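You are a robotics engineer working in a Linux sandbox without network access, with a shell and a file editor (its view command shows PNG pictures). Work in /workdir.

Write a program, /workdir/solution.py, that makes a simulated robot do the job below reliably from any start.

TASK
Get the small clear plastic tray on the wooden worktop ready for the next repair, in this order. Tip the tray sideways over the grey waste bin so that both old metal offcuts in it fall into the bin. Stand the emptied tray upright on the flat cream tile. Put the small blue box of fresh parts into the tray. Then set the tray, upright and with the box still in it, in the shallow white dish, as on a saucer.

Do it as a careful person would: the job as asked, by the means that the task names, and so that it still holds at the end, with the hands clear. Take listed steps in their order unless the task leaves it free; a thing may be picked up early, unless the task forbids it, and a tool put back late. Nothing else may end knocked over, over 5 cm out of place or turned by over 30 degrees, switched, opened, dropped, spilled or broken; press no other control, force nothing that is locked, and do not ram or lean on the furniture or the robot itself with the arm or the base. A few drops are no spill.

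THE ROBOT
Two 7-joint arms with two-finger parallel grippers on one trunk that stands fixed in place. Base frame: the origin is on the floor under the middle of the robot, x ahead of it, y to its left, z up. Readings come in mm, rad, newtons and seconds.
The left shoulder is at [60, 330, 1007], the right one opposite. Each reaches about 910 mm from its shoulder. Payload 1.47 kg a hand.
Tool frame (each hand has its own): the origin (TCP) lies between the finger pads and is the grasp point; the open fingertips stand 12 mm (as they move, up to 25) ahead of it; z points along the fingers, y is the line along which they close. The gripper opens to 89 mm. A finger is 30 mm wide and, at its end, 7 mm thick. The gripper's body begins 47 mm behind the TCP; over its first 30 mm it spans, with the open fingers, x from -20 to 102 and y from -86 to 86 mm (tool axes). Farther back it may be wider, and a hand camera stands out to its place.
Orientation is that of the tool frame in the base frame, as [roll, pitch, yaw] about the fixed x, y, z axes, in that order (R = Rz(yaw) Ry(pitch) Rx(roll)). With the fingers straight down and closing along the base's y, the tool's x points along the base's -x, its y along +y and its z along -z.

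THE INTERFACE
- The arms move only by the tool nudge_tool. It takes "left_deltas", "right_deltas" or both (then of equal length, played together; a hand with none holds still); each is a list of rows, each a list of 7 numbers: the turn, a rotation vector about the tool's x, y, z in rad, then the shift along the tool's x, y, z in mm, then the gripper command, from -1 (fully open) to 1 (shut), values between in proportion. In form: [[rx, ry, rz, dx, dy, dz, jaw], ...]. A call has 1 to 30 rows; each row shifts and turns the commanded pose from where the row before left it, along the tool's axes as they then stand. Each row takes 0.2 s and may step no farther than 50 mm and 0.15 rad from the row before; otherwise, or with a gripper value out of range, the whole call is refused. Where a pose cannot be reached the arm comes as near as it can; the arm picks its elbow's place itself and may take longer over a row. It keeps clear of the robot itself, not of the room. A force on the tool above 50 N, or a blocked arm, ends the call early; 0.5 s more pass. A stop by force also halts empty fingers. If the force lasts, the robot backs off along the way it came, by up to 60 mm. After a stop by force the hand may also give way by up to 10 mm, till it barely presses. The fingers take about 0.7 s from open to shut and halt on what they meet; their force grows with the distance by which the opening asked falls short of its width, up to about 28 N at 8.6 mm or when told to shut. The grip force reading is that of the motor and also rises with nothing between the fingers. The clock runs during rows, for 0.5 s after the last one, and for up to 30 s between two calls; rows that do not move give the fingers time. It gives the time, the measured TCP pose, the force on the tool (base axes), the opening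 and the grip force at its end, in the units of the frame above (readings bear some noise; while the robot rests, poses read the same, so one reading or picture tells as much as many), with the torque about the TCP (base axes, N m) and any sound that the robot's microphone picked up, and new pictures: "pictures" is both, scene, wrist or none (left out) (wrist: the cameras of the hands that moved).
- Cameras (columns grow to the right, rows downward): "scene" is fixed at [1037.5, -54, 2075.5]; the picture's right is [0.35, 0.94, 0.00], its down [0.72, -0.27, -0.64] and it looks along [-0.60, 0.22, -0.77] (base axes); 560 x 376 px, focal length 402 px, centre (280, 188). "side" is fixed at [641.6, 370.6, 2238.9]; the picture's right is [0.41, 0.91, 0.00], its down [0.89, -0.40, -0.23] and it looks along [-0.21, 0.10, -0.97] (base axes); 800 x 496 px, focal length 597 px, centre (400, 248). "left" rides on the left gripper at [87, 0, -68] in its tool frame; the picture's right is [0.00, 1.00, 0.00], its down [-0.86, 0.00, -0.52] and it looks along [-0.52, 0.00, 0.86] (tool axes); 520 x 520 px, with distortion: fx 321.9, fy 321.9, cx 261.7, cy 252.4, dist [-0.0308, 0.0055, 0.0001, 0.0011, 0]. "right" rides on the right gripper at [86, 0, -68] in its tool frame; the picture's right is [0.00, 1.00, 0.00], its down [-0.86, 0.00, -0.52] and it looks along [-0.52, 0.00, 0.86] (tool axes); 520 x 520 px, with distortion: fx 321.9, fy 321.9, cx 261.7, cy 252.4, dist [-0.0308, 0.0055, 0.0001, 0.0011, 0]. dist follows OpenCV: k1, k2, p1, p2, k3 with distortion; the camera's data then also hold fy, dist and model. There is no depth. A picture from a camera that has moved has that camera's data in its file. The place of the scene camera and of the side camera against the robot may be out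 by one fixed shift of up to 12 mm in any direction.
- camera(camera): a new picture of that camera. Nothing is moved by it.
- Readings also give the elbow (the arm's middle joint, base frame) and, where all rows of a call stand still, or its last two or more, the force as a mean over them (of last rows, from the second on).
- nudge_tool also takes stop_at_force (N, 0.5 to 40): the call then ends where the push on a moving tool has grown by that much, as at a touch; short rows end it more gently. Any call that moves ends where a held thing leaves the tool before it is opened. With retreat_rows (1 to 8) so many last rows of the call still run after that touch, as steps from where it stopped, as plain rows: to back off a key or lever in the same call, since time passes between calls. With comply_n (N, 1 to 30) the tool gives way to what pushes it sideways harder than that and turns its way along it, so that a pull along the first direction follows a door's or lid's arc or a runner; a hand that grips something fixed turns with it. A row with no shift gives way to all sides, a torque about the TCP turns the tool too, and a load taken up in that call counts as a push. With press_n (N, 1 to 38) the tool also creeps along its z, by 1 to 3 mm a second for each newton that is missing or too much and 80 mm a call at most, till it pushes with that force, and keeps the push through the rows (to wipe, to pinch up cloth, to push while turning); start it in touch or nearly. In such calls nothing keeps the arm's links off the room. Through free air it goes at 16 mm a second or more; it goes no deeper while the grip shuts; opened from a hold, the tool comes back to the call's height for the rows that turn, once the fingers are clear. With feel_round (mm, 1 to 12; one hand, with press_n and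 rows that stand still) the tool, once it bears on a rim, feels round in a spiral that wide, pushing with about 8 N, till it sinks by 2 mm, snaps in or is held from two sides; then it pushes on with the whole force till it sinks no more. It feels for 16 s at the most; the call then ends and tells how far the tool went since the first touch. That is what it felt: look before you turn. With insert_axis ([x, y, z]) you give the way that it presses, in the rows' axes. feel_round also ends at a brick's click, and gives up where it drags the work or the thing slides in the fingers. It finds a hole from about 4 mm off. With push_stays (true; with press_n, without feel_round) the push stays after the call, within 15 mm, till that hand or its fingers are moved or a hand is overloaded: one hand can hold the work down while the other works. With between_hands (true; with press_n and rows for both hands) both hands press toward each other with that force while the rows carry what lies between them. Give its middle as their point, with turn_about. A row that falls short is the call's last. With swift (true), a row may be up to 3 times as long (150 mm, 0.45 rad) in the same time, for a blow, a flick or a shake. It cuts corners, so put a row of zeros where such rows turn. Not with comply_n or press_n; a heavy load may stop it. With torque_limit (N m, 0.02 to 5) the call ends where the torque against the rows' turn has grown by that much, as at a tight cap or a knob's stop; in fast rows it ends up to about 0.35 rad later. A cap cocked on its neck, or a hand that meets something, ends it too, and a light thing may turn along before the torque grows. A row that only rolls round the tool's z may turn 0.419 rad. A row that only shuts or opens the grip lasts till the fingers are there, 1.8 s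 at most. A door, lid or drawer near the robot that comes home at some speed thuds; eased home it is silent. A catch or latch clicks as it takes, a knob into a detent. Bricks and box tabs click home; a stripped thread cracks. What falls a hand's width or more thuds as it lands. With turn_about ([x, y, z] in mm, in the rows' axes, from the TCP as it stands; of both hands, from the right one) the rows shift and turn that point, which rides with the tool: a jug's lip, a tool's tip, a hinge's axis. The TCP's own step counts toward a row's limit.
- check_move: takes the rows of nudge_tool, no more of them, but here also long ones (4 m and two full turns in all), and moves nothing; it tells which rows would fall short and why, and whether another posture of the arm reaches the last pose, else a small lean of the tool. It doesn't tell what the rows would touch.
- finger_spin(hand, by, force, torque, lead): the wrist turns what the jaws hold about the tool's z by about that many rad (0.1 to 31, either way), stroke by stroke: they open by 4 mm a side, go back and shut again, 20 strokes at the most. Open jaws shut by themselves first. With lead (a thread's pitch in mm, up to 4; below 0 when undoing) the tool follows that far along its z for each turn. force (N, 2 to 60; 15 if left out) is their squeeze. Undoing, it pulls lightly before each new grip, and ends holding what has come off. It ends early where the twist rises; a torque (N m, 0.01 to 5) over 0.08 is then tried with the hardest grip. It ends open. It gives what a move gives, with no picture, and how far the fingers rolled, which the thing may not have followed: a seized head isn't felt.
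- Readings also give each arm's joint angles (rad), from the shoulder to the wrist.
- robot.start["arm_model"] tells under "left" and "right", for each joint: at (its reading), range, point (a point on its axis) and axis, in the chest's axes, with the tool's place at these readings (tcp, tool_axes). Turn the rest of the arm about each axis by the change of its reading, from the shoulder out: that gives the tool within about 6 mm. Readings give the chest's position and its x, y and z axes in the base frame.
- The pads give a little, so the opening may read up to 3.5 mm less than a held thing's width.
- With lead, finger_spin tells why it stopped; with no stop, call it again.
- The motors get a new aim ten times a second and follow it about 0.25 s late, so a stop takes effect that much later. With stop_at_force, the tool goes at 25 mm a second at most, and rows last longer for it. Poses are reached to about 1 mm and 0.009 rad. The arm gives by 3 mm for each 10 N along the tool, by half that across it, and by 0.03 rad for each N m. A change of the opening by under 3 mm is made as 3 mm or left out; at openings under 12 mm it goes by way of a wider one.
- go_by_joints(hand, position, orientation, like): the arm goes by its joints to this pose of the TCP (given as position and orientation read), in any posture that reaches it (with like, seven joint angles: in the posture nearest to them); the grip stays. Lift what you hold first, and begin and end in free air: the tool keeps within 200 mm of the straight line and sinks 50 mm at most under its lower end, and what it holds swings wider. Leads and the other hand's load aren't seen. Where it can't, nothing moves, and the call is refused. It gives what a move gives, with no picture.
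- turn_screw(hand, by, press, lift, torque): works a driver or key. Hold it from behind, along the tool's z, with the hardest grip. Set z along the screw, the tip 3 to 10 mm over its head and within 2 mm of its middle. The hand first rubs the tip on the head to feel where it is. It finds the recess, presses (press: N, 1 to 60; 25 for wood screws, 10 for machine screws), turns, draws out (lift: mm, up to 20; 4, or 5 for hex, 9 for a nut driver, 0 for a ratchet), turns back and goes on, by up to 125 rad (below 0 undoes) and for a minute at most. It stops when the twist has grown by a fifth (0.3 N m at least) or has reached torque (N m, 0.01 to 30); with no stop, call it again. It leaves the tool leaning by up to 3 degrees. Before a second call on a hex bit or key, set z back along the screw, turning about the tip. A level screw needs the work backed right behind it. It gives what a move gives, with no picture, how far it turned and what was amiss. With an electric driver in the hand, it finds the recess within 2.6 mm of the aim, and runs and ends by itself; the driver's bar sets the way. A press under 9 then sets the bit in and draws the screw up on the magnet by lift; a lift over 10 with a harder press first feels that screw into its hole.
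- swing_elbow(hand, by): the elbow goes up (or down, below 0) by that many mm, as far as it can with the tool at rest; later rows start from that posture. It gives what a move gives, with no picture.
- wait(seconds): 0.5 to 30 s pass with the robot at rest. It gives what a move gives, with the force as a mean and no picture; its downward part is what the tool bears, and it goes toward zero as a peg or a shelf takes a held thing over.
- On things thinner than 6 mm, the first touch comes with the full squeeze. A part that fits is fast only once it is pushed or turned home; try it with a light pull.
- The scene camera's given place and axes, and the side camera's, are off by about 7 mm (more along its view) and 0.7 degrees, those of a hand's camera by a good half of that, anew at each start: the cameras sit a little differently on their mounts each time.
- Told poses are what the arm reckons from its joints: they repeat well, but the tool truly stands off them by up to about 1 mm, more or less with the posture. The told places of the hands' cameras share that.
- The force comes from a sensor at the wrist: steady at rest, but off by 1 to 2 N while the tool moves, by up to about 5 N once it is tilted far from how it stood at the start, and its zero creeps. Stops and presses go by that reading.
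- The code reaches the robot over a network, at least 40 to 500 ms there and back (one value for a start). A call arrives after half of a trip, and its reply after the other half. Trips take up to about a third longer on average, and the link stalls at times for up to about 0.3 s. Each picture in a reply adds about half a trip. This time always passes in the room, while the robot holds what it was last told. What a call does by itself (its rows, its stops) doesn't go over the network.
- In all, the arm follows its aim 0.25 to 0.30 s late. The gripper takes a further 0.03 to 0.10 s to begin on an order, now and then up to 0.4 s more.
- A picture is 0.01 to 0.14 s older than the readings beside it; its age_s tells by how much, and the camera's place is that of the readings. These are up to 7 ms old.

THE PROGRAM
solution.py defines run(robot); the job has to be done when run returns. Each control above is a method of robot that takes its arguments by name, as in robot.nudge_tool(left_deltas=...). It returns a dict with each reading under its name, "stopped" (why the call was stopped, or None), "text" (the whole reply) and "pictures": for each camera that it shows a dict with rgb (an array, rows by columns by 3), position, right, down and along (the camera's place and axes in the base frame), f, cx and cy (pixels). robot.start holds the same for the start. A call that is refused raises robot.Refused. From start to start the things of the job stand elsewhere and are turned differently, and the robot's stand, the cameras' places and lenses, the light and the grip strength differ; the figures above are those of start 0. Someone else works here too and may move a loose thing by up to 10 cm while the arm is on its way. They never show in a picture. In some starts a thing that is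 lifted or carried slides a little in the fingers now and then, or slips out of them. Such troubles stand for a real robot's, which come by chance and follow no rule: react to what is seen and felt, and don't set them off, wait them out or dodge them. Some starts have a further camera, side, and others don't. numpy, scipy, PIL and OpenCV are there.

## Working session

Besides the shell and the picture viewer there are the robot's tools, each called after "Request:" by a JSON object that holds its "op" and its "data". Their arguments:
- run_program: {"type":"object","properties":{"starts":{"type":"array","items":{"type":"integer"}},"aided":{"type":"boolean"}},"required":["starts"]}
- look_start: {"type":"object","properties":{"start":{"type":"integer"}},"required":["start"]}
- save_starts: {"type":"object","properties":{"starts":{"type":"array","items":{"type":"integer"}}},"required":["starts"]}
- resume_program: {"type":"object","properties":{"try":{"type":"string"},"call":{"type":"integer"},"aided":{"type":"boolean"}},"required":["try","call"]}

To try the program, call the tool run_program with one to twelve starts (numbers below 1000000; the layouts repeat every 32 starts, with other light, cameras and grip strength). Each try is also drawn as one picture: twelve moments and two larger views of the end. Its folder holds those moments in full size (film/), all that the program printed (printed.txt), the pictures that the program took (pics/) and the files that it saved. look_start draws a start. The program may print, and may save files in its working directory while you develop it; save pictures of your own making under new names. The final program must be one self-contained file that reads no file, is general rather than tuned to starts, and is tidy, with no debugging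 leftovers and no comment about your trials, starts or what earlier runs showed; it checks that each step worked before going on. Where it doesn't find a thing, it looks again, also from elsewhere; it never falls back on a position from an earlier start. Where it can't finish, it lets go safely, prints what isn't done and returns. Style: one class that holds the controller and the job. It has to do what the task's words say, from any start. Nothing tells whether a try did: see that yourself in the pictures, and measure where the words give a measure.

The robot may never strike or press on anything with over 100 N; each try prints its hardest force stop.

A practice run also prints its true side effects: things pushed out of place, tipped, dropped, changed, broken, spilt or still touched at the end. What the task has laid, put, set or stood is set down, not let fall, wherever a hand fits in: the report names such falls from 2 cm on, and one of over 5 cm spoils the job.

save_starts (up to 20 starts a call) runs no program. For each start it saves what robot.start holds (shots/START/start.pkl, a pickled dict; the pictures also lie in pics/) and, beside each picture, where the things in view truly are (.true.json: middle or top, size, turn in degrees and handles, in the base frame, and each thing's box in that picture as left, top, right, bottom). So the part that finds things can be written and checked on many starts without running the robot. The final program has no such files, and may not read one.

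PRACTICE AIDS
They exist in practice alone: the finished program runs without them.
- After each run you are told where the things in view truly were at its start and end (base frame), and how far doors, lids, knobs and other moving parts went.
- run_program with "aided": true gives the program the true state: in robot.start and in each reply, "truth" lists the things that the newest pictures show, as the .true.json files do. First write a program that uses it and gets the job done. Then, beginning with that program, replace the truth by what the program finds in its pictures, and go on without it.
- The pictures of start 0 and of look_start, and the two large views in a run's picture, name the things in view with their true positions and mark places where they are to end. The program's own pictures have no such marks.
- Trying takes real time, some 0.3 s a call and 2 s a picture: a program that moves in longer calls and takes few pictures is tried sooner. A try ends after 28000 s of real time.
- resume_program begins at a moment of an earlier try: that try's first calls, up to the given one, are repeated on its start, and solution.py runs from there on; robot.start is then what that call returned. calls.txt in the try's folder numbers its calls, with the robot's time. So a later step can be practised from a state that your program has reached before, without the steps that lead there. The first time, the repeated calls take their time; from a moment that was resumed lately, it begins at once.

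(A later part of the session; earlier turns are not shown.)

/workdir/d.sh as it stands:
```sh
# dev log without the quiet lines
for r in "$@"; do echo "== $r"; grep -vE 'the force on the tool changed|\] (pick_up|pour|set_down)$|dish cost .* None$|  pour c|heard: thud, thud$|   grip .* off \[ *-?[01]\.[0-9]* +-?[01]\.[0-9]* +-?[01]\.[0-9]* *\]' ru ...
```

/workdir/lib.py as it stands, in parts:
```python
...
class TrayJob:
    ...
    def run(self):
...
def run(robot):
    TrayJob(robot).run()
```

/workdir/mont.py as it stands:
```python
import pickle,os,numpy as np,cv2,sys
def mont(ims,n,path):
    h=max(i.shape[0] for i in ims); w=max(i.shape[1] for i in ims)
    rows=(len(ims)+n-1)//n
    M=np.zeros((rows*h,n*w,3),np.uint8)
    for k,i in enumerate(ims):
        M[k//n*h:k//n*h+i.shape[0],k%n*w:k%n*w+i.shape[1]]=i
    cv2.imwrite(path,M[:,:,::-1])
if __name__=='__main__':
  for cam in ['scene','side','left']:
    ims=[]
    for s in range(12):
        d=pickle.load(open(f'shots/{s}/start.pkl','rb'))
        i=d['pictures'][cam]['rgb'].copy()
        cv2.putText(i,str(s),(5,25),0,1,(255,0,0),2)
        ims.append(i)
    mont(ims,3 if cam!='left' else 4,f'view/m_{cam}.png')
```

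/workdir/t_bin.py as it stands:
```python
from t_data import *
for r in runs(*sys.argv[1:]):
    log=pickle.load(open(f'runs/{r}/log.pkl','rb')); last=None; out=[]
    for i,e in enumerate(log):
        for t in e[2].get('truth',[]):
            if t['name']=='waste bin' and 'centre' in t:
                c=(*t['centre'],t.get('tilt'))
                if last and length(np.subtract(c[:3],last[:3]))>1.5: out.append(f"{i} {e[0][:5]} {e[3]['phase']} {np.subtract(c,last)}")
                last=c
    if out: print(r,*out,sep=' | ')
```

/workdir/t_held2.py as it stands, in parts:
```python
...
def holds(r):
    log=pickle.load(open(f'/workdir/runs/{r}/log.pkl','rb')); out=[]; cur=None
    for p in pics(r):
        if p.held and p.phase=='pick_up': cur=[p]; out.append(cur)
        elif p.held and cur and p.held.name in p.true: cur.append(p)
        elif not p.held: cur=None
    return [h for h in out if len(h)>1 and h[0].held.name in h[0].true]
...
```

Request:
{"op": "run_program", "data": {"starts": [32,46,47,48,49,50,51,52,53,54,55,56], "aided": true}}

```text
start 32: the program ran to its end; ended at 194 s after 126 calls; force stops 0; side effects: none; picture: runs/021_start32/film.png
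truly, at the start (base frame, mm): screw tray middle [559.0, 433.0, 904.0], turned 21.0 degrees; waste bin middle [336.0, 547.0, 1030.0], turned 87.0 degrees; ceramic soldering tile middle [717.0, 443.0, 901.0], turned 22.0 degrees; motors box middle [515.0, 553.0, 912.0], turned 137.0 degrees; screw tray top [559.0, 433.0, 899.0], turned 21.0 degrees; parts dish middle [763.0, 570.0, 903.0], turned 90.0 degrees
truly, at the end (base frame, mm): screw tray middle [728.0, 577.0, 908.0], turned -17.0 degrees; waste bin middle [336.0, 547.0, 1030.0], turned 87.0 degrees; ceramic soldering tile middle [717.0, 443.0, 901.0], turned 22.0 degrees; motors box middle [731.0, 587.0, 920.0], turned 73.0 degrees; screw tray top [728.0, 577.0, 903.0], turned -17.0 degrees; parts dish middle [732.0, 581.0, 903.0], turned 72.0 degrees
truly, parts that move: cameras drawer slides from 0 (shut) to 130 (open) mm: 0 at the start, 0 to 0 on the way, 0 at the end; motors drawer slides from 0 (shut) to 130 (open) mm: 0 at the start, 0 to 0 on the way, 0 at the end; kitchen scale tare button slides from 0 (shut) to 2 (open) mm: -0 at the start, -0 to -0 on the way, -0 at the end; shields drawer slides from 0 (shut) to 130 (open) mm: 0 at the start, 0 to 0 on the way, 0 at the end; grey cupboard drawer slides from 0 (shut) to 475 (open) mm: 0 at the start, 0 to 0 on the way, 0 at the end; boards drawer slides from 0 (shut) to 130 (open) mm: 0 at the start, 0 to 0 on the way, 0 at the end; picks drawer slides from 0 (shut) to 130 (open) mm: 0 at the start, 0 to 0 on the way, 0 at the end; tested drawer slides from 0 (shut) to 130 (open) mm: 0 at the start, 0 to 0 on the way, 0 at the end
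The job is done.

start 46: the program ran to its end; ended at 154 s after 94 calls; force stops 0; side effects: none; picture: runs/021_start46/film.png
truly, at the start (base frame, mm): screw tray middle [653.0, -177.0, 904.0], turned -145.0 degrees; waste bin middle [539.0, 116.0, 1030.0], turned -49.0 degrees; ceramic soldering tile middle [703.0, -14.0, 901.0], turned -44.0 degrees; motors box middle [765.0, 71.0, 912.0], turned -154.0 degrees; screw tray top [653.0, -177.0, 899.0], turned -145.0 degrees; parts dish middle [868.0, -127.0, 903.0], turned 135.0 degrees
truly, at the end (base frame, mm): screw tray middle [871.0, -131.0, 908.0], turned -135.0 degrees; waste bin middle [539.0, 116.0, 1030.0], turned -49.0 degrees; ceramic soldering tile middle [703.0, -14.0, 901.0], turned -44.0 degrees; motors box middle [878.0, -139.0, 920.0], turned -135.0 degrees; screw tray top [871.0, -131.0, 903.0], turned -135.0 degrees; parts dish middle [868.0, -127.0, 903.0], turned 135.0 degrees
truly, parts that move: cameras drawer slides from 0 (shut) to 130 (open) mm: 0 at the start, 0 to 0 on the way, 0 at the end; motors drawer slides from 0 (shut) to 130 (open) mm: 0 at the start, 0 to 0 on the way, 0 at the end; kitchen scale tare button slides from 0 (shut) to 2 (open) mm: -0 at the start, -0 to -0 on the way, -0 at the end; shields drawer slides from 0 (shut) to 130 (open) mm: 0 at the start, 0 to 0 on the way, 0 at the end; grey cupboard drawer slides from 0 (shut) to 475 (open) mm: 0 at the start, 0 to 0 on the way, 0 at the end; boards drawer slides from 0 (shut) to 130 (open) mm: 0 at the start, 0 to 0 on the way, 0 at the end; picks drawer slides from 0 (shut) to 130 (open) mm: 0 at the start, 0 to 0 on the way, 0 at the end; tested drawer slides from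 0 (shut) to 130 (open) mm: 0 at the start, 0 to 0 on the way, 0 at the end
The job is done.

start 47: the program ran to its end; ended at 247 s after 140 calls; force stops 0; side effects: none; picture: runs/021_start47/film.png
truly, at the start (base frame, mm): screw tray middle [620.0, -101.0, 904.0], turned 97.0 degrees; waste bin middle [518.0, 67.0, 1030.0], turned 43.0 degrees; metal offcut middle [605.0, -103.0, 900.0], turned 97.0 degrees; ceramic soldering tile middle [712.0, -183.0, 901.0], turned 49.0 degrees; motors box middle [672.0, 166.0, 912.0], turned -89.0 degrees; screw tray top [620.0, -101.0, 899.0], turned 97.0 degrees; parts dish middle [833.0, -124.0, 903.0], turned 143.0 degrees; cable box middle [795.0, 209.0, 1337.0], turned -42.0 degrees; masking tape middle [722.0, 269.0, 907.0], turned 45.0 degrees
truly, at the end (base frame, mm): screw tray middle [839.0, -128.0, 908.0], turned 53.0 degrees; waste bin middle [518.0, 67.0, 1030.0], turned 43.0 degrees; ceramic soldering tile middle [712.0, -183.0, 901.0], turned 49.0 degrees; motors box middle [845.0, -130.0, 920.0], turned 145.0 degrees; screw tray top [839.0, -128.0, 903.0], turned 53.0 degrees; parts dish middle [833.0, -124.0, 903.0], turned 143.0 degrees; cable box middle [795.0, 209.0, 1337.0], turned -42.0 degrees; masking tape middle [722.0, 269.0, 907.0], turned 45.0 degrees
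truly, parts that move: cameras drawer slides from 0 (shut) to 130 (open) mm: 0 at the start, 0 to 0 on the way, 0 at the end; kitchen scale tare button slides from 0 (shut) to 2 (open) mm: -0 at the start, -0 to -0 on the way, -0 at the end; motors drawer slides from 0 (shut) to 130 (open) mm: 0 at the start, 0 to 0 on the way, 0 at the end; grey cupboard drawer slides from 0 (shut) to 475 (open) mm: 0 at the start, 0 to 0 on the way, 0 at the end; boards drawer slides from 0 (shut) to 130 (open) mm: 0 at the start, 0 to 0 on the way, 0 at the end; shields drawer slides from 0 (shut) to 130 (open) mm: 0 at the start, 0 to 0 on the way, 0 at the end; picks drawer slides from 0 (shut) to 130 (open) mm: 0 at the start, 0 to 0 on the way, 0 at the end; tested drawer slides from 0 (shut) to 130 (open) mm: 0 at the start, 0 to 0 on the way, 0 at the end
The job is done.

start 48: the program ran to its end; ended at 218 s after 124 calls; force stops 0; side effects: none; picture: runs/021_start48/film.png
truly, at the start (base frame, mm): screw tray middle [699.0, -83.0, 904.0], turned -11.0 degrees; waste bin middle [575.0, 110.0, 1030.0], turned -39.0 degrees; ceramic soldering tile middle [754.0, -265.0, 901.0], turned 120.0 degrees; motors box middle [767.0, 43.0, 912.0], turned 71.0 degrees; screw tray top [699.0, -83.0, 899.0], turned -11.0 degrees; parts dish middle [876.0, -129.0, 903.0], turned 59.0 degrees
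truly, at the end (base frame, mm): screw tray middle [877.0, -125.0, 908.0], turned 149.0 degrees; waste bin middle [575.0, 110.0, 1030.0], turned -39.0 degrees; ceramic soldering tile middle [754.0, -265.0, 901.0], turned 120.0 degrees; motors box middle [883.0, -113.0, 920.0], turned -29.0 degrees; screw tray top [877.0, -125.0, 903.0], turned 149.0 degrees; parts dish middle [876.0, -129.0, 903.0], turned 59.0 degrees
truly, parts that move: cameras drawer slides from 0 (shut) to 130 (open) mm: 0 at the start, 0 to 0 on the way, 0 at the end; motors drawer slides from 0 (shut) to 130 (open) mm: 0 at the start, 0 to 0 on the way, 0 at the end; kitchen scale tare button slides from 0 (shut) to 2 (open) mm: -0 at the start, -0 to -0 on the way, -0 at the end; shields drawer slides from 0 (shut) to 130 (open) mm: 0 at the start, 0 to 0 on the way, 0 at the end; boards drawer slides from 0 (shut) to 130 (open) mm: 0 at the start, 0 to 0 on the way, 0 at the end; grey cupboard drawer slides from 0 (shut) to 475 (open) mm: 0 at the start, 0 to 0 on the way, 0 at the end; picks drawer slides from 0 (shut) to 130 (open) mm: 0 at the start, 0 to 0 on the way, 0 at the end; tested drawer slides from 0 (shut) to 130 (open) mm: 0 at the start, 0 to 0 on the way, 0 at the end
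The job is done.

start 49: the program ran to its end; ended at 162 s after 98 calls; force stops 0; side effects: none; picture: runs/021_start49/film.png
truly, at the start (base frame, mm): screw tray middle [607.0, -143.0, 904.0], turned 55.0 degrees; waste bin middle [537.0, 141.0, 1030.0], turned -48.0 degrees; ceramic soldering tile middle [704.0, -226.0, 901.0], turned 169.0 degrees; motors box middle [684.0, -28.0, 912.0], turned -99.0 degrees; screw tray top [607.0, -143.0, 899.0], turned 55.0 degrees; parts dish middle [773.0, -91.0, 903.0], turned -129.0 degrees; masking tape middle [692.0, 298.0, 907.0], turned 45.0 degrees; cable box middle [831.0, 244.0, 1337.0], turned -42.0 degrees
truly, at the end (base frame, mm): screw tray middle [773.0, -90.0, 908.0], turned 140.0 degrees; waste bin middle [537.0, 141.0, 1030.0], turned -48.0 degrees; ceramic soldering tile middle [704.0, -227.0, 901.0], turned 169.0 degrees; motors box middle [774.0, -91.0, 920.0], turned -40.0 degrees; screw tray top [773.0, -90.0, 903.0], turned 140.0 degrees; parts dish middle [773.0, -91.0, 903.0], turned -129.0 degrees; masking tape middle [692.0, 298.0, 907.0], turned 45.0 degrees; cable box middle [831.0, 244.0, 1337.0], turned -42.0 degrees
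truly, parts that move: cameras drawer slides from 0 (shut) to 130 (open) mm: 0 at the start, 0 to 0 on the way, 0 at the end; motors drawer slides from 0 (shut) to 130 (open) mm: 0 at the start, 0 to 0 on the way, 0 at the end; shields drawer slides from 0 (shut) to 130 (open) mm: 0 at the start, 0 to 0 on the way, 0 at the end; kitchen scale tare button slides from 0 (shut) to 2 (open) mm: -0 at the start, -0 to -0 on the way, -0 at the end; boards drawer slides from 0 (shut) to 130 (open) mm: 0 at the start, 0 to 0 on the way, 0 at the end; picks drawer slides from 0 (shut) to 130 (open) mm: 0 at the start, 0 to 0 on the way, 0 at the end; tested drawer slides from 0 (shut) to 130 (open) mm: 0 at the start, 0 to 0 on the way, 0 at the end; grey cupboard drawer slides from 0 (shut) to 475 (open) mm: 0 at the start, 0 to 0 on the way, 0 at the end
The job is done.

start 50: the program ran to its end; ended at 192 s after 100 calls; force stops 0; side effects: none; picture: runs/021_start50/film.png
truly, at the start (base frame, mm): screw tray middle [643.0, -171.0, 904.0], turned -178.0 degrees; waste bin middle [466.0, 37.0, 1030.0], turned -52.0 degrees; ceramic soldering tile middle [714.0, -327.0, 901.0], turned 165.0 degrees; motors box middle [687.0, -78.0, 912.0], turned -96.0 degrees; screw tray top [643.0, -171.0, 899.0], turned -178.0 degrees; parts dish middle [783.0, -211.0, 903.0], turned 48.0 degrees; cable box middle [795.0, 209.0, 1337.0], turned -42.0 degrees; masking tape middle [660.0, 207.0, 907.0], turned 45.0 degrees
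truly, at the end (base frame, mm): screw tray middle [779.0, -216.0, 908.0], turned -42.0 degrees; waste bin middle [466.0, 37.0, 1030.0], turned -52.0 degrees; ceramic soldering tile middle [714.0, -327.0, 901.0], turned 165.0 degrees; motors box middle [776.0, -221.0, 920.0], turned 50.0 degrees; screw tray top [779.0, -216.0, 903.0], turned -42.0 degrees; parts dish middle [783.0, -211.0, 903.0], turned 48.0 degrees; cable box middle [795.0, 209.0, 1337.0], turned -42.0 degrees; masking tape middle [660.0, 207.0, 907.0], turned 45.0 degrees
truly, parts that move: cameras drawer slides from 0 (shut) to 130 (open) mm: 0 at the start, 0 to 0 on the way, 0 at the end; motors drawer slides from 0 (shut) to 130 (open) mm: 0 at the start, 0 to 0 on the way, 0 at the end; kitchen scale tare button slides from 0 (shut) to 2 (open) mm: -0 at the start, -0 to -0 on the way, -0 at the end; shields drawer slides from 0 (shut) to 130 (open) mm: 0 at the start, 0 to 0 on the way, 0 at the end; boards drawer slides from 0 (shut) to 130 (open) mm: 0 at the start, 0 to 0 on the way, 0 at the end; picks drawer slides from 0 (shut) to 130 (open) mm: 0 at the start, 0 to 0 on the way, 0 at the end; grey cupboard drawer slides from 0 (shut) to 475 (open) mm: 0 at the start, 0 to 0 on the way, 0 at the end; tested drawer slides from 0 (shut) to 130 (open) mm: 0 at the start, 0 to 0 on the way, 0 at the end
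The job is done.

start 51: the program ran to its end; ended at 239 s after 104 calls; force stops 0; side effects: none; picture: runs/021_start51/film.png
truly, at the start (base frame, mm): screw tray middle [636.0, -142.0, 904.0], turned -70.0 degrees; waste bin middle [547.0, 78.0, 1030.0], turned 29.0 degrees; metal offcut middle [650.0, -137.0, 900.0], turned -70.0 degrees; metal offcut middle [622.0, -147.0, 900.0], turned -70.0 degrees; ceramic soldering tile middle [751.0, -249.0, 901.0], turned 31.0 degrees; motors box middle [704.0, -28.0, 912.0], turned -43.0 degrees; screw tray top [636.0, -142.0, 899.0], turned -70.0 degrees; parts dish middle [832.0, -74.0, 903.0], turned 137.0 degrees; cable box middle [795.0, 209.0, 1337.0], turned -42.0 degrees; masking tape middle [729.0, 276.0, 907.0], turned 45.0 degrees
truly, at the end (base frame, mm): screw tray middle [752.0, -250.0, 916.0], turned -59.0 degrees; waste bin middle [547.0, 78.0, 1030.0], turned 29.0 degrees; ceramic soldering tile middle [751.0, -249.0, 901.0], turned 31.0 degrees; motors box middle [675.0, 24.0, 912.0], turned -39.0 degrees; screw tray top [752.0, -250.0, 911.0], turned -59.0 degrees; parts dish middle [832.0, -74.0, 903.0], turned 137.0 degrees; cable box middle [795.0, 209.0, 1337.0], turned -42.0 degrees; masking tape middle [729.0, 276.0, 907.0], turned 45.0 degrees
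truly, parts that move: cameras drawer slides from 0 (shut) to 130 (open) mm: 0 at the start, 0 to 0 on the way, 0 at the end; motors drawer slides from 0 (shut) to 130 (open) mm: 0 at the start, 0 to 0 on the way, 0 at the end; shields drawer slides from 0 (shut) to 130 (open) mm: 0 at the start, 0 to 0 on the way, 0 at the end; kitchen scale tare button slides from 0 (shut) to 2 (open) mm: -0 at the start, -0 to -0 on the way, -0 at the end; boards drawer slides from 0 (shut) to 130 (open) mm: 0 at the start, 0 to 0 on the way, 0 at the end; grey cupboard drawer slides from 0 (shut) to 475 (open) mm: 0 at the start, 0 to 0 on the way, 0 at the end; picks drawer slides from 0 (shut) to 130 (open) mm: 0 at the start, 0 to 0 on the way, 0 at the end; tested drawer slides from 0 (shut) to 130 (open) mm: 0 at the start, 0 to 0 on the way, 0 at the end
Not done: put the box into the tray; set the tray in the dish

start 52: the program ran to its end; ended at 202 s after 130 calls; force stops 0; side effects: none; picture: runs/021_start52/film.png
truly, at the start (base frame, mm): screw tray middle [625.0, -232.0, 904.0], turned 144.0 degrees; waste bin middle [550.0, 62.0, 1030.0], turned 75.0 degrees; ceramic soldering tile middle [699.0, -155.0, 901.0], turned 124.0 degrees; motors box middle [844.0, -37.0, 912.0], turned 160.0 degrees; screw tray top [625.0, -232.0, 899.0], turned 144.0 degrees; parts dish middle [875.0, -134.0, 903.0], turned 48.0 degrees
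truly, at the end (base frame, mm): screw tray middle [873.0, -133.0, 908.0], turned 137.0 degrees; waste bin middle [550.0, 62.0, 1030.0], turned 75.0 degrees; ceramic soldering tile middle [699.0, -155.0, 901.0], turned 124.0 degrees; motors box middle [873.0, -132.0, 920.0], turned 137.0 degrees; screw tray top [873.0, -133.0, 903.0], turned 137.0 degrees; parts dish middle [875.0, -134.0, 903.0], turned 48.0 degrees
truly, parts that move: cameras drawer slides from 0 (shut) to 130 (open) mm: 0 at the start, 0 to 0 on the way, 0 at the end; motors drawer slides from 0 (shut) to 130 (open) mm: 0 at the start, 0 to 0 on the way, 0 at the end; shields drawer slides from 0 (shut) to 130 (open) mm: 0 at the start, 0 to 0 on the way, 0 at the end; boards drawer slides from 0 (shut) to 130 (open) mm: 0 at the start, 0 to 0 on the way, 0 at the end; picks drawer slides from 0 (shut) to 130 (open) mm: 0 at the start, 0 to 0 on the way, 0 at the end; grey cupboard drawer slides from 0 (shut) to 475 (open) mm: 0 at the start, 0 to 0 on the way, 0 at the end; kitchen scale tare button slides from 0 (shut) to 2 (open) mm: -0 at the start, -0 to -0 on the way, -0 at the end; tested drawer slides from 0 (shut) to 130 (open) mm: 0 at the start, 0 to 0 on the way, 0 at the end
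The job is done.

start 53: the program ran to its end; ended at 163 s after 99 calls; force stops 0; side effects: none; picture: runs/021_start53/film.png
truly, at the start (base frame, mm): screw tray middle [605.0, -51.0, 904.0], turned -106.0 degrees; waste bin middle [515.0, 122.0, 1030.0], turned 45.0 degrees; metal offcut middle [591.0, -47.0, 900.0], turned -106.0 degrees; ceramic soldering tile middle [678.0, -194.0, 901.0], turned 8.0 degrees; motors box middle [774.0, 2.0, 912.0], turned 141.0 degrees; screw tray top [605.0, -51.0, 899.0], turned -106.0 degrees; parts dish middle [808.0, -115.0, 903.0], turned 132.0 degrees
truly, at the end (base frame, mm): screw tray middle [811.0, -118.0, 908.0], turned -138.0 degrees; waste bin middle [515.0, 122.0, 1030.0], turned 45.0 degrees; ceramic soldering tile middle [678.0, -194.0, 901.0], turned 8.0 degrees; motors box middle [819.0, -123.0, 920.0], turned 132.0 degrees; screw tray top [811.0, -118.0, 903.0], turned -138.0 degrees; parts dish middle [808.0, -115.0, 903.0], turned 132.0 degrees
truly, parts that move: cameras drawer slides from 0 (shut) to 130 (open) mm: 0 at the start, 0 to 0 on the way, 0 at the end; motors drawer slides from 0 (shut) to 130 (open) mm: 0 at the start, 0 to 0 on the way, 0 at the end; shields drawer slides from 0 (shut) to 130 (open) mm: 0 at the start, 0 to 0 on the way, 0 at the end; boards drawer slides from 0 (shut) to 130 (open) mm: 0 at the start, 0 to 0 on the way, 0 at the end; picks drawer slides from 0 (shut) to 130 (open) mm: 0 at the start, 0 to 0 on the way, 0 at the end; kitchen scale tare button slides from 0 (shut) to 2 (open) mm: -0 at the start, -0 to -0 on the way, -0 at the end; tested drawer slides from 0 (shut) to 130 (open) mm: 0 at the start, 0 to 0 on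 the way, 0 at the end; grey cupboard drawer slides from 0 (shut) to 475 (open) mm: 0 at the start, 0 to 0 on the way, 0 at the end
The job is done.

start 54: the program ran to its end; ended at 251 s after 144 calls; force stops 0; side effects: none; picture: runs/021_start54/film.png
truly, at the start (base frame, mm): screw tray middle [628.0, -184.0, 904.0], turned -108.0 degrees; waste bin middle [559.0, 160.0, 1030.0], turned -132.0 degrees; metal offcut middle [614.0, -179.0, 900.0], turned -108.0 degrees; ceramic soldering tile middle [742.0, -259.0, 901.0], turned -15.0 degrees; motors box middle [800.0, 86.0, 912.0], turned -122.0 degrees; screw tray top [628.0, -184.0, 899.0], turned -108.0 degrees; parts dish middle [738.0, -9.0, 903.0], turned 164.0 degrees
truly, at the end (base frame, mm): screw tray middle [736.0, -8.0, 908.0], turned -106.0 degrees; waste bin middle [559.0, 160.0, 1030.0], turned -132.0 degrees; metal offcut middle [552.0, 156.0, 900.0], turned 75.0 degrees; ceramic soldering tile middle [742.0, -259.0, 901.0], turned -15.0 degrees; motors box middle [734.0, -9.0, 920.0], turned 164.0 degrees; screw tray top [736.0, -8.0, 903.0], turned -106.0 degrees; parts dish middle [738.0, -9.0, 903.0], turned 164.0 degrees
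truly, parts that move: cameras drawer slides from 0 (shut) to 130 (open) mm: 0 at the start, 0 to 0 on the way, 0 at the end; motors drawer slides from 0 (shut) to 130 (open) mm: 0 at the start, 0 to 0 on the way, 0 at the end; shields drawer slides from 0 (shut) to 130 (open) mm: 0 at the start, 0 to 0 on the way, 0 at the end; boards drawer slides from 0 (shut) to 130 (open) mm: 0 at the start, 0 to 0 on the way, 0 at the end; picks drawer slides from 0 (shut) to 130 (open) mm: 0 at the start, 0 to 0 on the way, 0 at the end; tested drawer slides from 0 (shut) to 130 (open) mm: 0 at the start, 0 to 0 on the way, 0 at the end; kitchen scale tare button slides from 0 (shut) to 2 (open) mm: -0 at the start, -0 to -0 on the way, -0 at the end; grey cupboard drawer slides from 0 (shut) to 475 (open) mm: 0 at the start, 0 to 0 on the way, 0 at the end
The job is done.

start 55: the program ran to its end; ended at 171 s after 110 calls; force stops 0; side effects: none; picture: runs/021_start55/film.png
truly, at the start (base frame, mm): screw tray middle [654.0, -100.0, 904.0], turned 133.0 degrees; waste bin middle [526.0, 116.0, 1030.0], turned 122.0 degrees; ceramic soldering tile middle [753.0, -182.0, 901.0], turned 27.0 degrees; motors box middle [777.0, 56.0, 912.0], turned -105.0 degrees; screw tray top [654.0, -100.0, 899.0], turned 133.0 degrees; parts dish middle [870.0, -93.0, 903.0], turned 143.0 degrees
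truly, at the end (base frame, mm): screw tray middle [876.0, -96.0, 908.0], turned -126.0 degrees; waste bin middle [526.0, 116.0, 1030.0], turned 122.0 degrees; ceramic soldering tile middle [753.0, -182.0, 901.0], turned 27.0 degrees; motors box middle [883.0, -101.0, 920.0], turned -36.0 degrees; screw tray top [876.0, -96.0, 903.0], turned -126.0 degrees; parts dish middle [870.0, -93.0, 903.0], turned 143.0 degrees
truly, parts that move: cameras drawer slides from 0 (shut) to 130 (open) mm: 0 at the start, 0 to 0 on the way, 0 at the end; kitchen scale tare button slides from 0 (shut) to 2 (open) mm: -0 at the start, -0 to -0 on the way, -0 at the end; motors drawer slides from 0 (shut) to 130 (open) mm: 0 at the start, 0 to 0 on the way, 0 at the end; grey cupboard drawer slides from 0 (shut) to 475 (open) mm: 0 at the start, 0 to 0 on the way, 0 at the end; shields drawer slides from 0 (shut) to 130 (open) mm: 0 at the start, 0 to 0 on the way, 0 at the end; picks drawer slides from 0 (shut) to 130 (open) mm: 0 at the start, 0 to 0 on the way, 0 at the end; tested drawer slides from 0 (shut) to 130 (open) mm: 0 at the start, 0 to 0 on the way, 0 at the end; boards drawer slides from 0 (shut) to 130 (open) mm: 0 at the start, 0 to 0 on the way, 0 at the end
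The job is done.

start 56: the program ran to its end; ended at 192 s after 98 calls; force stops 0; side effects: none; picture: runs/021_start56/film.png
truly, at the start (base frame, mm): screw tray middle [627.0, -112.0, 904.0], turned -55.0 degrees; waste bin middle [597.0, 167.0, 1030.0], turned 136.0 degrees; metal offcut middle [640.0, -104.0, 900.0], turned -55.0 degrees; metal offcut middle [615.0, -121.0, 900.0], turned -55.0 degrees; ceramic soldering tile middle [734.0, -187.0, 901.0], turned -122.0 degrees; motors box middle [773.0, -49.0, 912.0], turned -68.0 degrees; screw tray top [627.0, -112.0, 899.0], turned -55.0 degrees; parts dish middle [880.0, -108.0, 903.0], turned 17.0 degrees
truly, at the end (base frame, mm): screw tray middle [880.0, -109.0, 908.0], turned -73.0 degrees; waste bin middle [597.0, 167.0, 1030.0], turned 137.0 degrees; ceramic soldering tile middle [734.0, -187.0, 901.0], turned -122.0 degrees; motors box middle [880.0, -106.0, 920.0], turned -73.0 degrees; screw tray top [880.0, -109.0, 903.0], turned -73.0 degrees; parts dish middle [880.0, -108.0, 903.0], turned 17.0 degrees
truly, parts that move: cameras drawer slides from 0 (shut) to 130 (open) mm: 0 at the start, 0 to 0 on the way, 0 at the end; motors drawer slides from 0 (shut) to 130 (open) mm: 0 at the start, 0 to 0 on the way, 0 at the end; shields drawer slides from 0 (shut) to 130 (open) mm: 0 at the start, 0 to 0 on the way, 0 at the end; kitchen scale tare button slides from 0 (shut) to 2 (open) mm: -0 at the start, -0 to -0 on the way, -0 at the end; boards drawer slides from 0 (shut) to 130 (open) mm: 0 at the start, 0 to 0 on the way, 0 at the end; grey cupboard drawer slides from 0 (shut) to 475 (open) mm: 0 at the start, 0 to 0 on the way, 0 at the end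; picks drawer slides from 0 (shut) to 130 (open) mm: 0 at the start, 0 to 0 on the way, 0 at the end; tested drawer slides from 0 (shut) to 130 (open) mm: 0 at the start, 0 to 0 on the way, 0 at the end
The job is done.
```

```bash
cd /workdir; sh d.sh 021_51 021_32 021_46 021_47 021_48 021_49 021_50 021_52 021_53 021_54 021_55 021_56 | cut -c1-200 | grep -v "ERR tile \[-6" | head -90; python t_bin.py 021
```

```text
== 021_51
[5] tray->tilerw60l30s | [26] SLID tray [-2.5 -0.7 4. ] in thing [-0.1 0.7 -4.7] t54.4 since grip 21.8 z1062 n5
[27] look slid tray [-0.4 0. 3.6] 1deg depth 11.3
[35] box->trayrw47l70s | [41] MOVED box [704.0, -28.0, 895.0] y47 -> [675.0, 24.0, 895.0] y51 pick_up
[43] look JUMP box [705.4, -25.4, 895.0] y-43 -> [676.7, 27.1, 895.0] y-39
[45] none5s | [51] look +box
[51] none5s | [55] look +box
[55] none4s | [59] look +box
[59] none4s | [63] look +box
[63] none4s | [67] look +box
[67] none4s | [70] look +box
[70] none4s | [75] look +box
[75] none4s | [80] look +box; ERR box [2. 0.4 0. ] -5
[80] none4s | [84] look +box
[84] none4s | [89] look +box
[89] none4s | [93] look +box; ERR box [1.2 0.1 0. ] -4
[93] none4s | [97] look +box
[97] none4s | [101] look +box
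[101] none5s | [104] END ['put the box into the tray', 'set the tray in the dish'] 239.3
== 021_32
[5] dish cost 30.0 dish->None l w 3 l 50 s 0 c 6.2
[18] grip dish gap 3.3 off [-1. -3.2 0.2] 0 bias [ 0.4 0. -0.8] 1 depth 10.3
[34] tray->tilelw60l40s | [38] look ERR tile [-5.6 2.5 0. ] 1
[40] look ERR tile [-5.6 2.5 0. ] 1
[46] look ERR tile [-5.6 2.5 0. ] 1
[48] look ERR tile [-5.6 2.5 0. ] 1
[50] look ERR tile [-5.6 2.5 0. ] 1
[52] SLID tray [1.4 1.9 2.8] in thing [ 2.9 -2. -1.3] t94.1 since grip 15.5 z1236 n19
[53] look ERR tile [-5.6 2.5 0. ] 1; slid tray [-2.1 0. 0.1] 3deg depth 14.8
[55] look ERR tile [-5.6 2.9 0. ] 1
[65] box->traylw47l40s | [79] look slid box [0. 1.5 2.1] 3deg depth 14.7
[92] tray->dishlw60l60s | [126] END [] 193.9
== 021_46
[5] tray->tilerw3l40 | [37] box->trayrw47l40s | [64] tray->dishrw3l40 | [94] END [] 154.4
== 021_47
[6] tray->tilerw3l30 | [23] look slid tray [ 1. 0. -1.8] 0deg depth 13.6
[40] box->Nonelw47l50s | [70] box->trayrw47l60s | [106] tray->dishrw3l40 | [140] END [] 246.4
== 021_48
[6] tray->tilerw60l60s | [28] SLID tray [4.1 0.2 3.4] in thing [ 5. -0.2 1.8] t58.6 since grip 14.7 z1232 n17
[29] look slid tray [-3.8 -0. -0.3] 4deg depth 15.9
[31] look ERR tray [-0.9 2.2 8.1] -0; slid tray [-0.5 -0. -7.1] 3deg depth 22.6
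[33] look ERR tray [0.8 1.4 7.5] -0
[33] LET GO tray True
[35] SLID tray [-4.3 -0.6 2.3] in thing [-0.3 0.6 -4.9] t82.1 since grip 38.2 z1043 n30
[41] tray->tilerw60l30s | [55] SLID tray [-1.4 0.2 3.5] in thing [ 0.5 -0.2 -3.7] t121.2 since grip 3.3 z986 n11
[56] look slid tray [ 1.1 -0. -1.3] 3deg depth 17.6
[58] look ERR tray [1.1 0.7 8.4] 0; slid tray [-0.9 0. -4.2] 1deg depth 21.9
[60] look ERR tray [1.6 0.4 8.1] 1
[67] box->trayrw47l40s | [84] look slid box [-0. 2. 2.] 2deg depth 14.5
[93] tray->dishrw3l50 | [112] look slid tray [ 0. -0.3 2.5] 1deg depth 10.2
[124] END [] 218.4
== 021_49
[5] tray->tilerw60l50s | [24] SLID tray [2.3 5.6 1.1] in thing [ 2.3 -5.6 1. ] t49.9 since grip 12.1 z1279 n22
[25] SLID tray [-1.9 -5.2 -0.9] in thing [-1.9 5.2 -0.9] t54.4 since grip 16.6 z1258 n18
[38] box->trayrw47l20s | [66] tray->dishrw60l30s | [98] END [] 161.6
== 021_50
[5] tray->tilerw60l40s | [24] look slid tray [ 2.8 0. -2.7] 8deg depth 16.9
[28] look ERR tray [3. 0.4 8.7] 0; slid tray [-5.6 -0. -6.6] 5deg depth 22.4
[30] look ERR tray [ 5.6 -0.3 9.2] -0; slid tray [-1.9 -0. -2.4] 4deg depth 24.8
[37] box->trayrw47l40s | [64] tray->dishrw3l40 | [100] END [] 192.1
== 021_52
[7] tray->tilerw60l40s | [22] SLID tray [-3.5 0.3 4. ] in thing [-0.1 -0.3 -5.3] t45.4 since grip 3.0 z1235 n8
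[23] look slid tray [-2. -0. 4.2] 5deg depth 10.0
[25] look slid tray [-1.2 -0. 2.3] 0deg depth 7.7
[27] SLID tray [0.4 1.9 4.2] in thing [ 3.2 -1.9 -2.7] t57.8 since grip 15.4 z1234 n17
[28] look slid tray [-3.5 -0. 2.9] 1deg depth 4.9
[32] look slid tray [-1.5 -0. 0.1] 4deg depth 3.8
[41] box->trayrw47l60s | [55] NO CARRY
[74] box->trayrw47l60s | [91] look slid box [-0. -1.8 -0.8] 1deg depth 16.8
[93] look slid box [0. 2.2 0.6] 1deg depth 16.3
[102] tray->dishrw60l50s | [118] look slid tray [ 0.9 -0. 2.6] 2deg depth 14.1
[130] END [] 202.0
== 021_53
[5] tray->tilerw3l40 | [17] grip tray gap 2.8 off [2.6 0.9 0.4] -0 bias [0. 0.2 0.2] 0 depth 12.1
[38] box->trayrw47l30s | [42] MOVED box [774.0, 2.0, 895.0] y-129 -> [736.0, 42.0, 895.0] y-129 pick_up
[43] MOVED box [736.0, 42.0, 895.0] y-129 -> [729.0, 49.0, 895.0] y-129 pick_up
[44] look JUMP box [773.9, 4.1, 895.0] y-39 -> [730.3, 49.1, 895.0] y-41
[44] MOVED box [729.0, 49.0, 895.0] y-129 -> [723.0, 55.0, 895.0] y-129 after
[46] box->trayrw47l40s | [70] tray->dishrw3l40 | [99] END [] 162.7
== 021_54
[7] look +dish; ERR dish [-3.4 5.8 0. ] 0; +tile; +tray; ERR tray [176.5 297. 0. ] 84
[18] look FORGOT tray; +box
[41] look +tray; ERR tray [120.8 -73.8 12. ] 12
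[41] tray->tilerw60l60s | [47] look FORGOT tray
[49] look +tray
[49] tray->tilerw60l50s | [67] look slid tray [ 1.8 -0. 3.5] 3deg depth 12.1
[72] look slid tray [-1.3 0. -3. ] 2deg depth 14.9
[84] box->trayrw47l50s | [99] look slid box [ 0. -0.1 -3.6] 1deg depth 20.0
[111] tray->dishrw60l20s | [144] END [] 251.1
== 021_55
```

```bash
cd /workdir && export OMP_NUM_THREADS=1 OPENBLAS_NUM_THREADS=1 && python t_look.py 021_48:31:tray:62 021_48:33:tray:62 021_48:58:tray:62 021_50:24:tray:62 021_50:28:tray:62 021_50:30:tray:62 021_54:7:tray:120 021_54:41:tray:120
```

```text
(no output)
```

View /workdir/view/m.png

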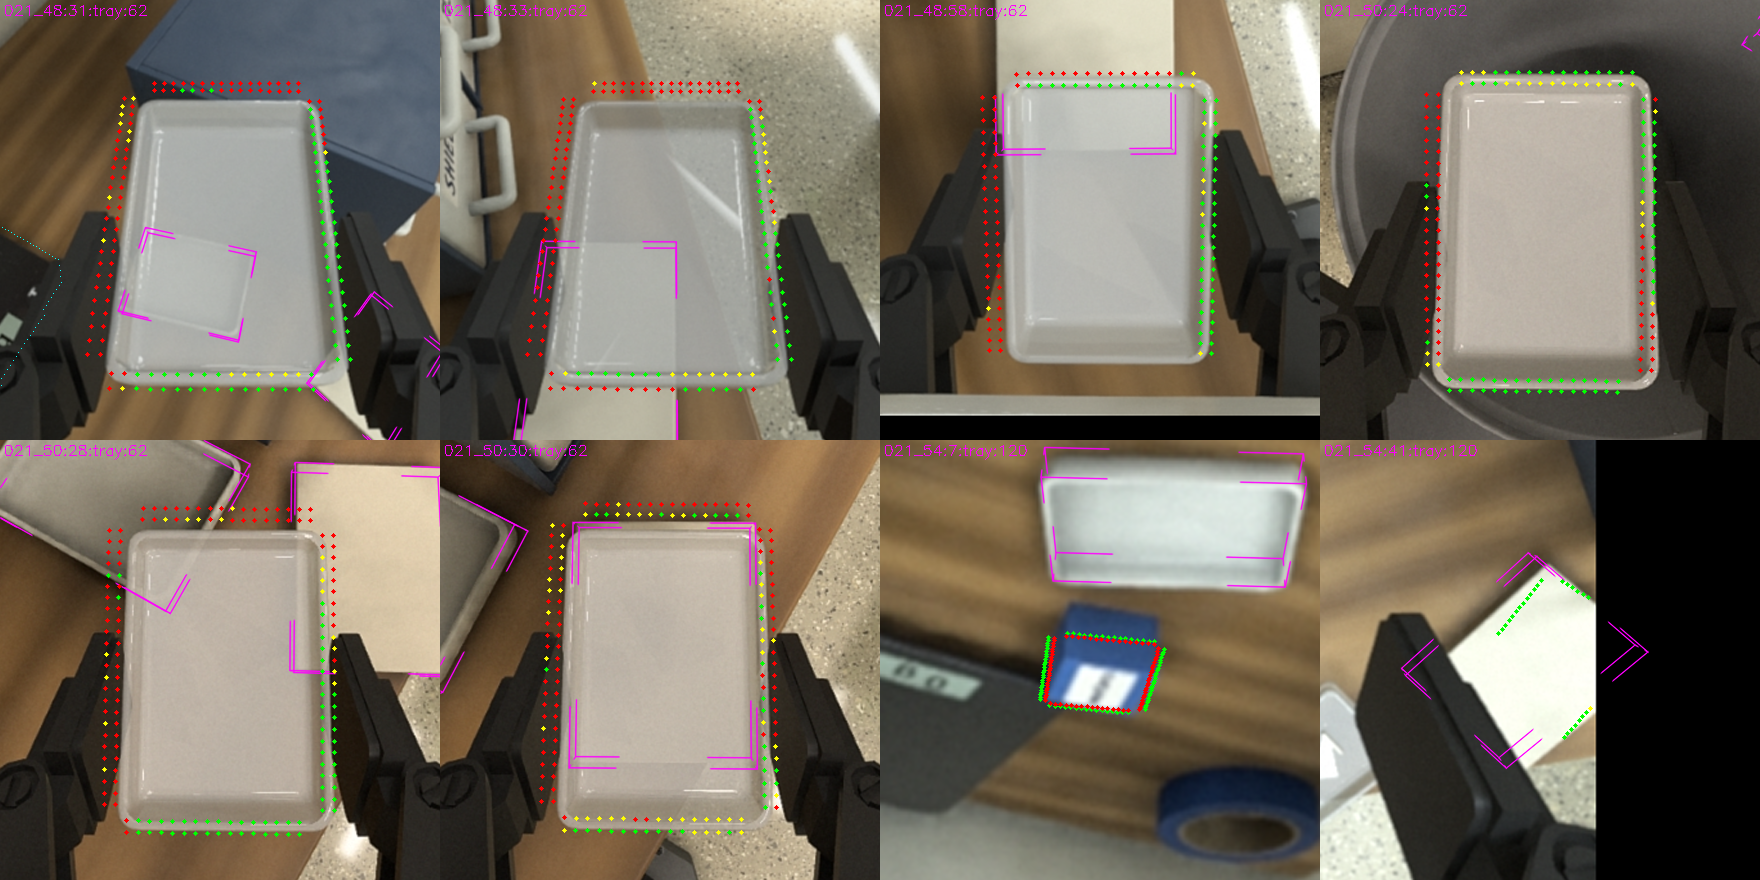

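```bash
cd /workdir && export OMP_NUM_THREADS=1 OPENBLAS_NUM_THREADS=1 && grep -h "grip tray" runs/021_start48/dev.txt runs/021_start50/dev.txt; python - <<'E'
from t_held2 import *
import subprocess
a=[]
for r in ('021_start48','021_start50'):
    for H in holds(r)[:2 if '48' in r else 1]:
        a+=[f"{r.replace('start','')}:{p.i}:tray:62" for p in H[:3 if '50' in r else 2]]
print(a); subprocess.run(['python','t_look.py',*a,'021_48:29:tray:62'])
E
```

```text
[20]   grip tray gap 59.9 off [-1.4 -1.2  0.4] 0 bias [-0.1 -0.  -1.1] 2 depth 15.6
[52]   grip tray gap 59.9 off [ 0.1 -1.3 -0.4] -0 bias [-0.1  0.  -0.8] 0 depth 16.5
[104]   grip tray gap 2.9 off [-0.2 -0.3 -0.1] 1 bias [ 0.  -0.5 -0.1] 1 depth 12.6
[15]   grip tray gap 60.0 off [-0.1  0.   0.3] 0 bias [-0.1 -0.  -1. ] 0 depth 15.7
[78]   grip tray gap 2.9 off [-0.1  0.6  1. ] 0 bias [-0.   0.1 -0.3] 0 depth 11.5
['021_48:20:tray:62', '021_48:22:tray:62', '021_48:52:tray:62', '021_48:54:tray:62', '021_50:15:tray:62', '021_50:17:tray:62', '021_50:19:tray:62']
```

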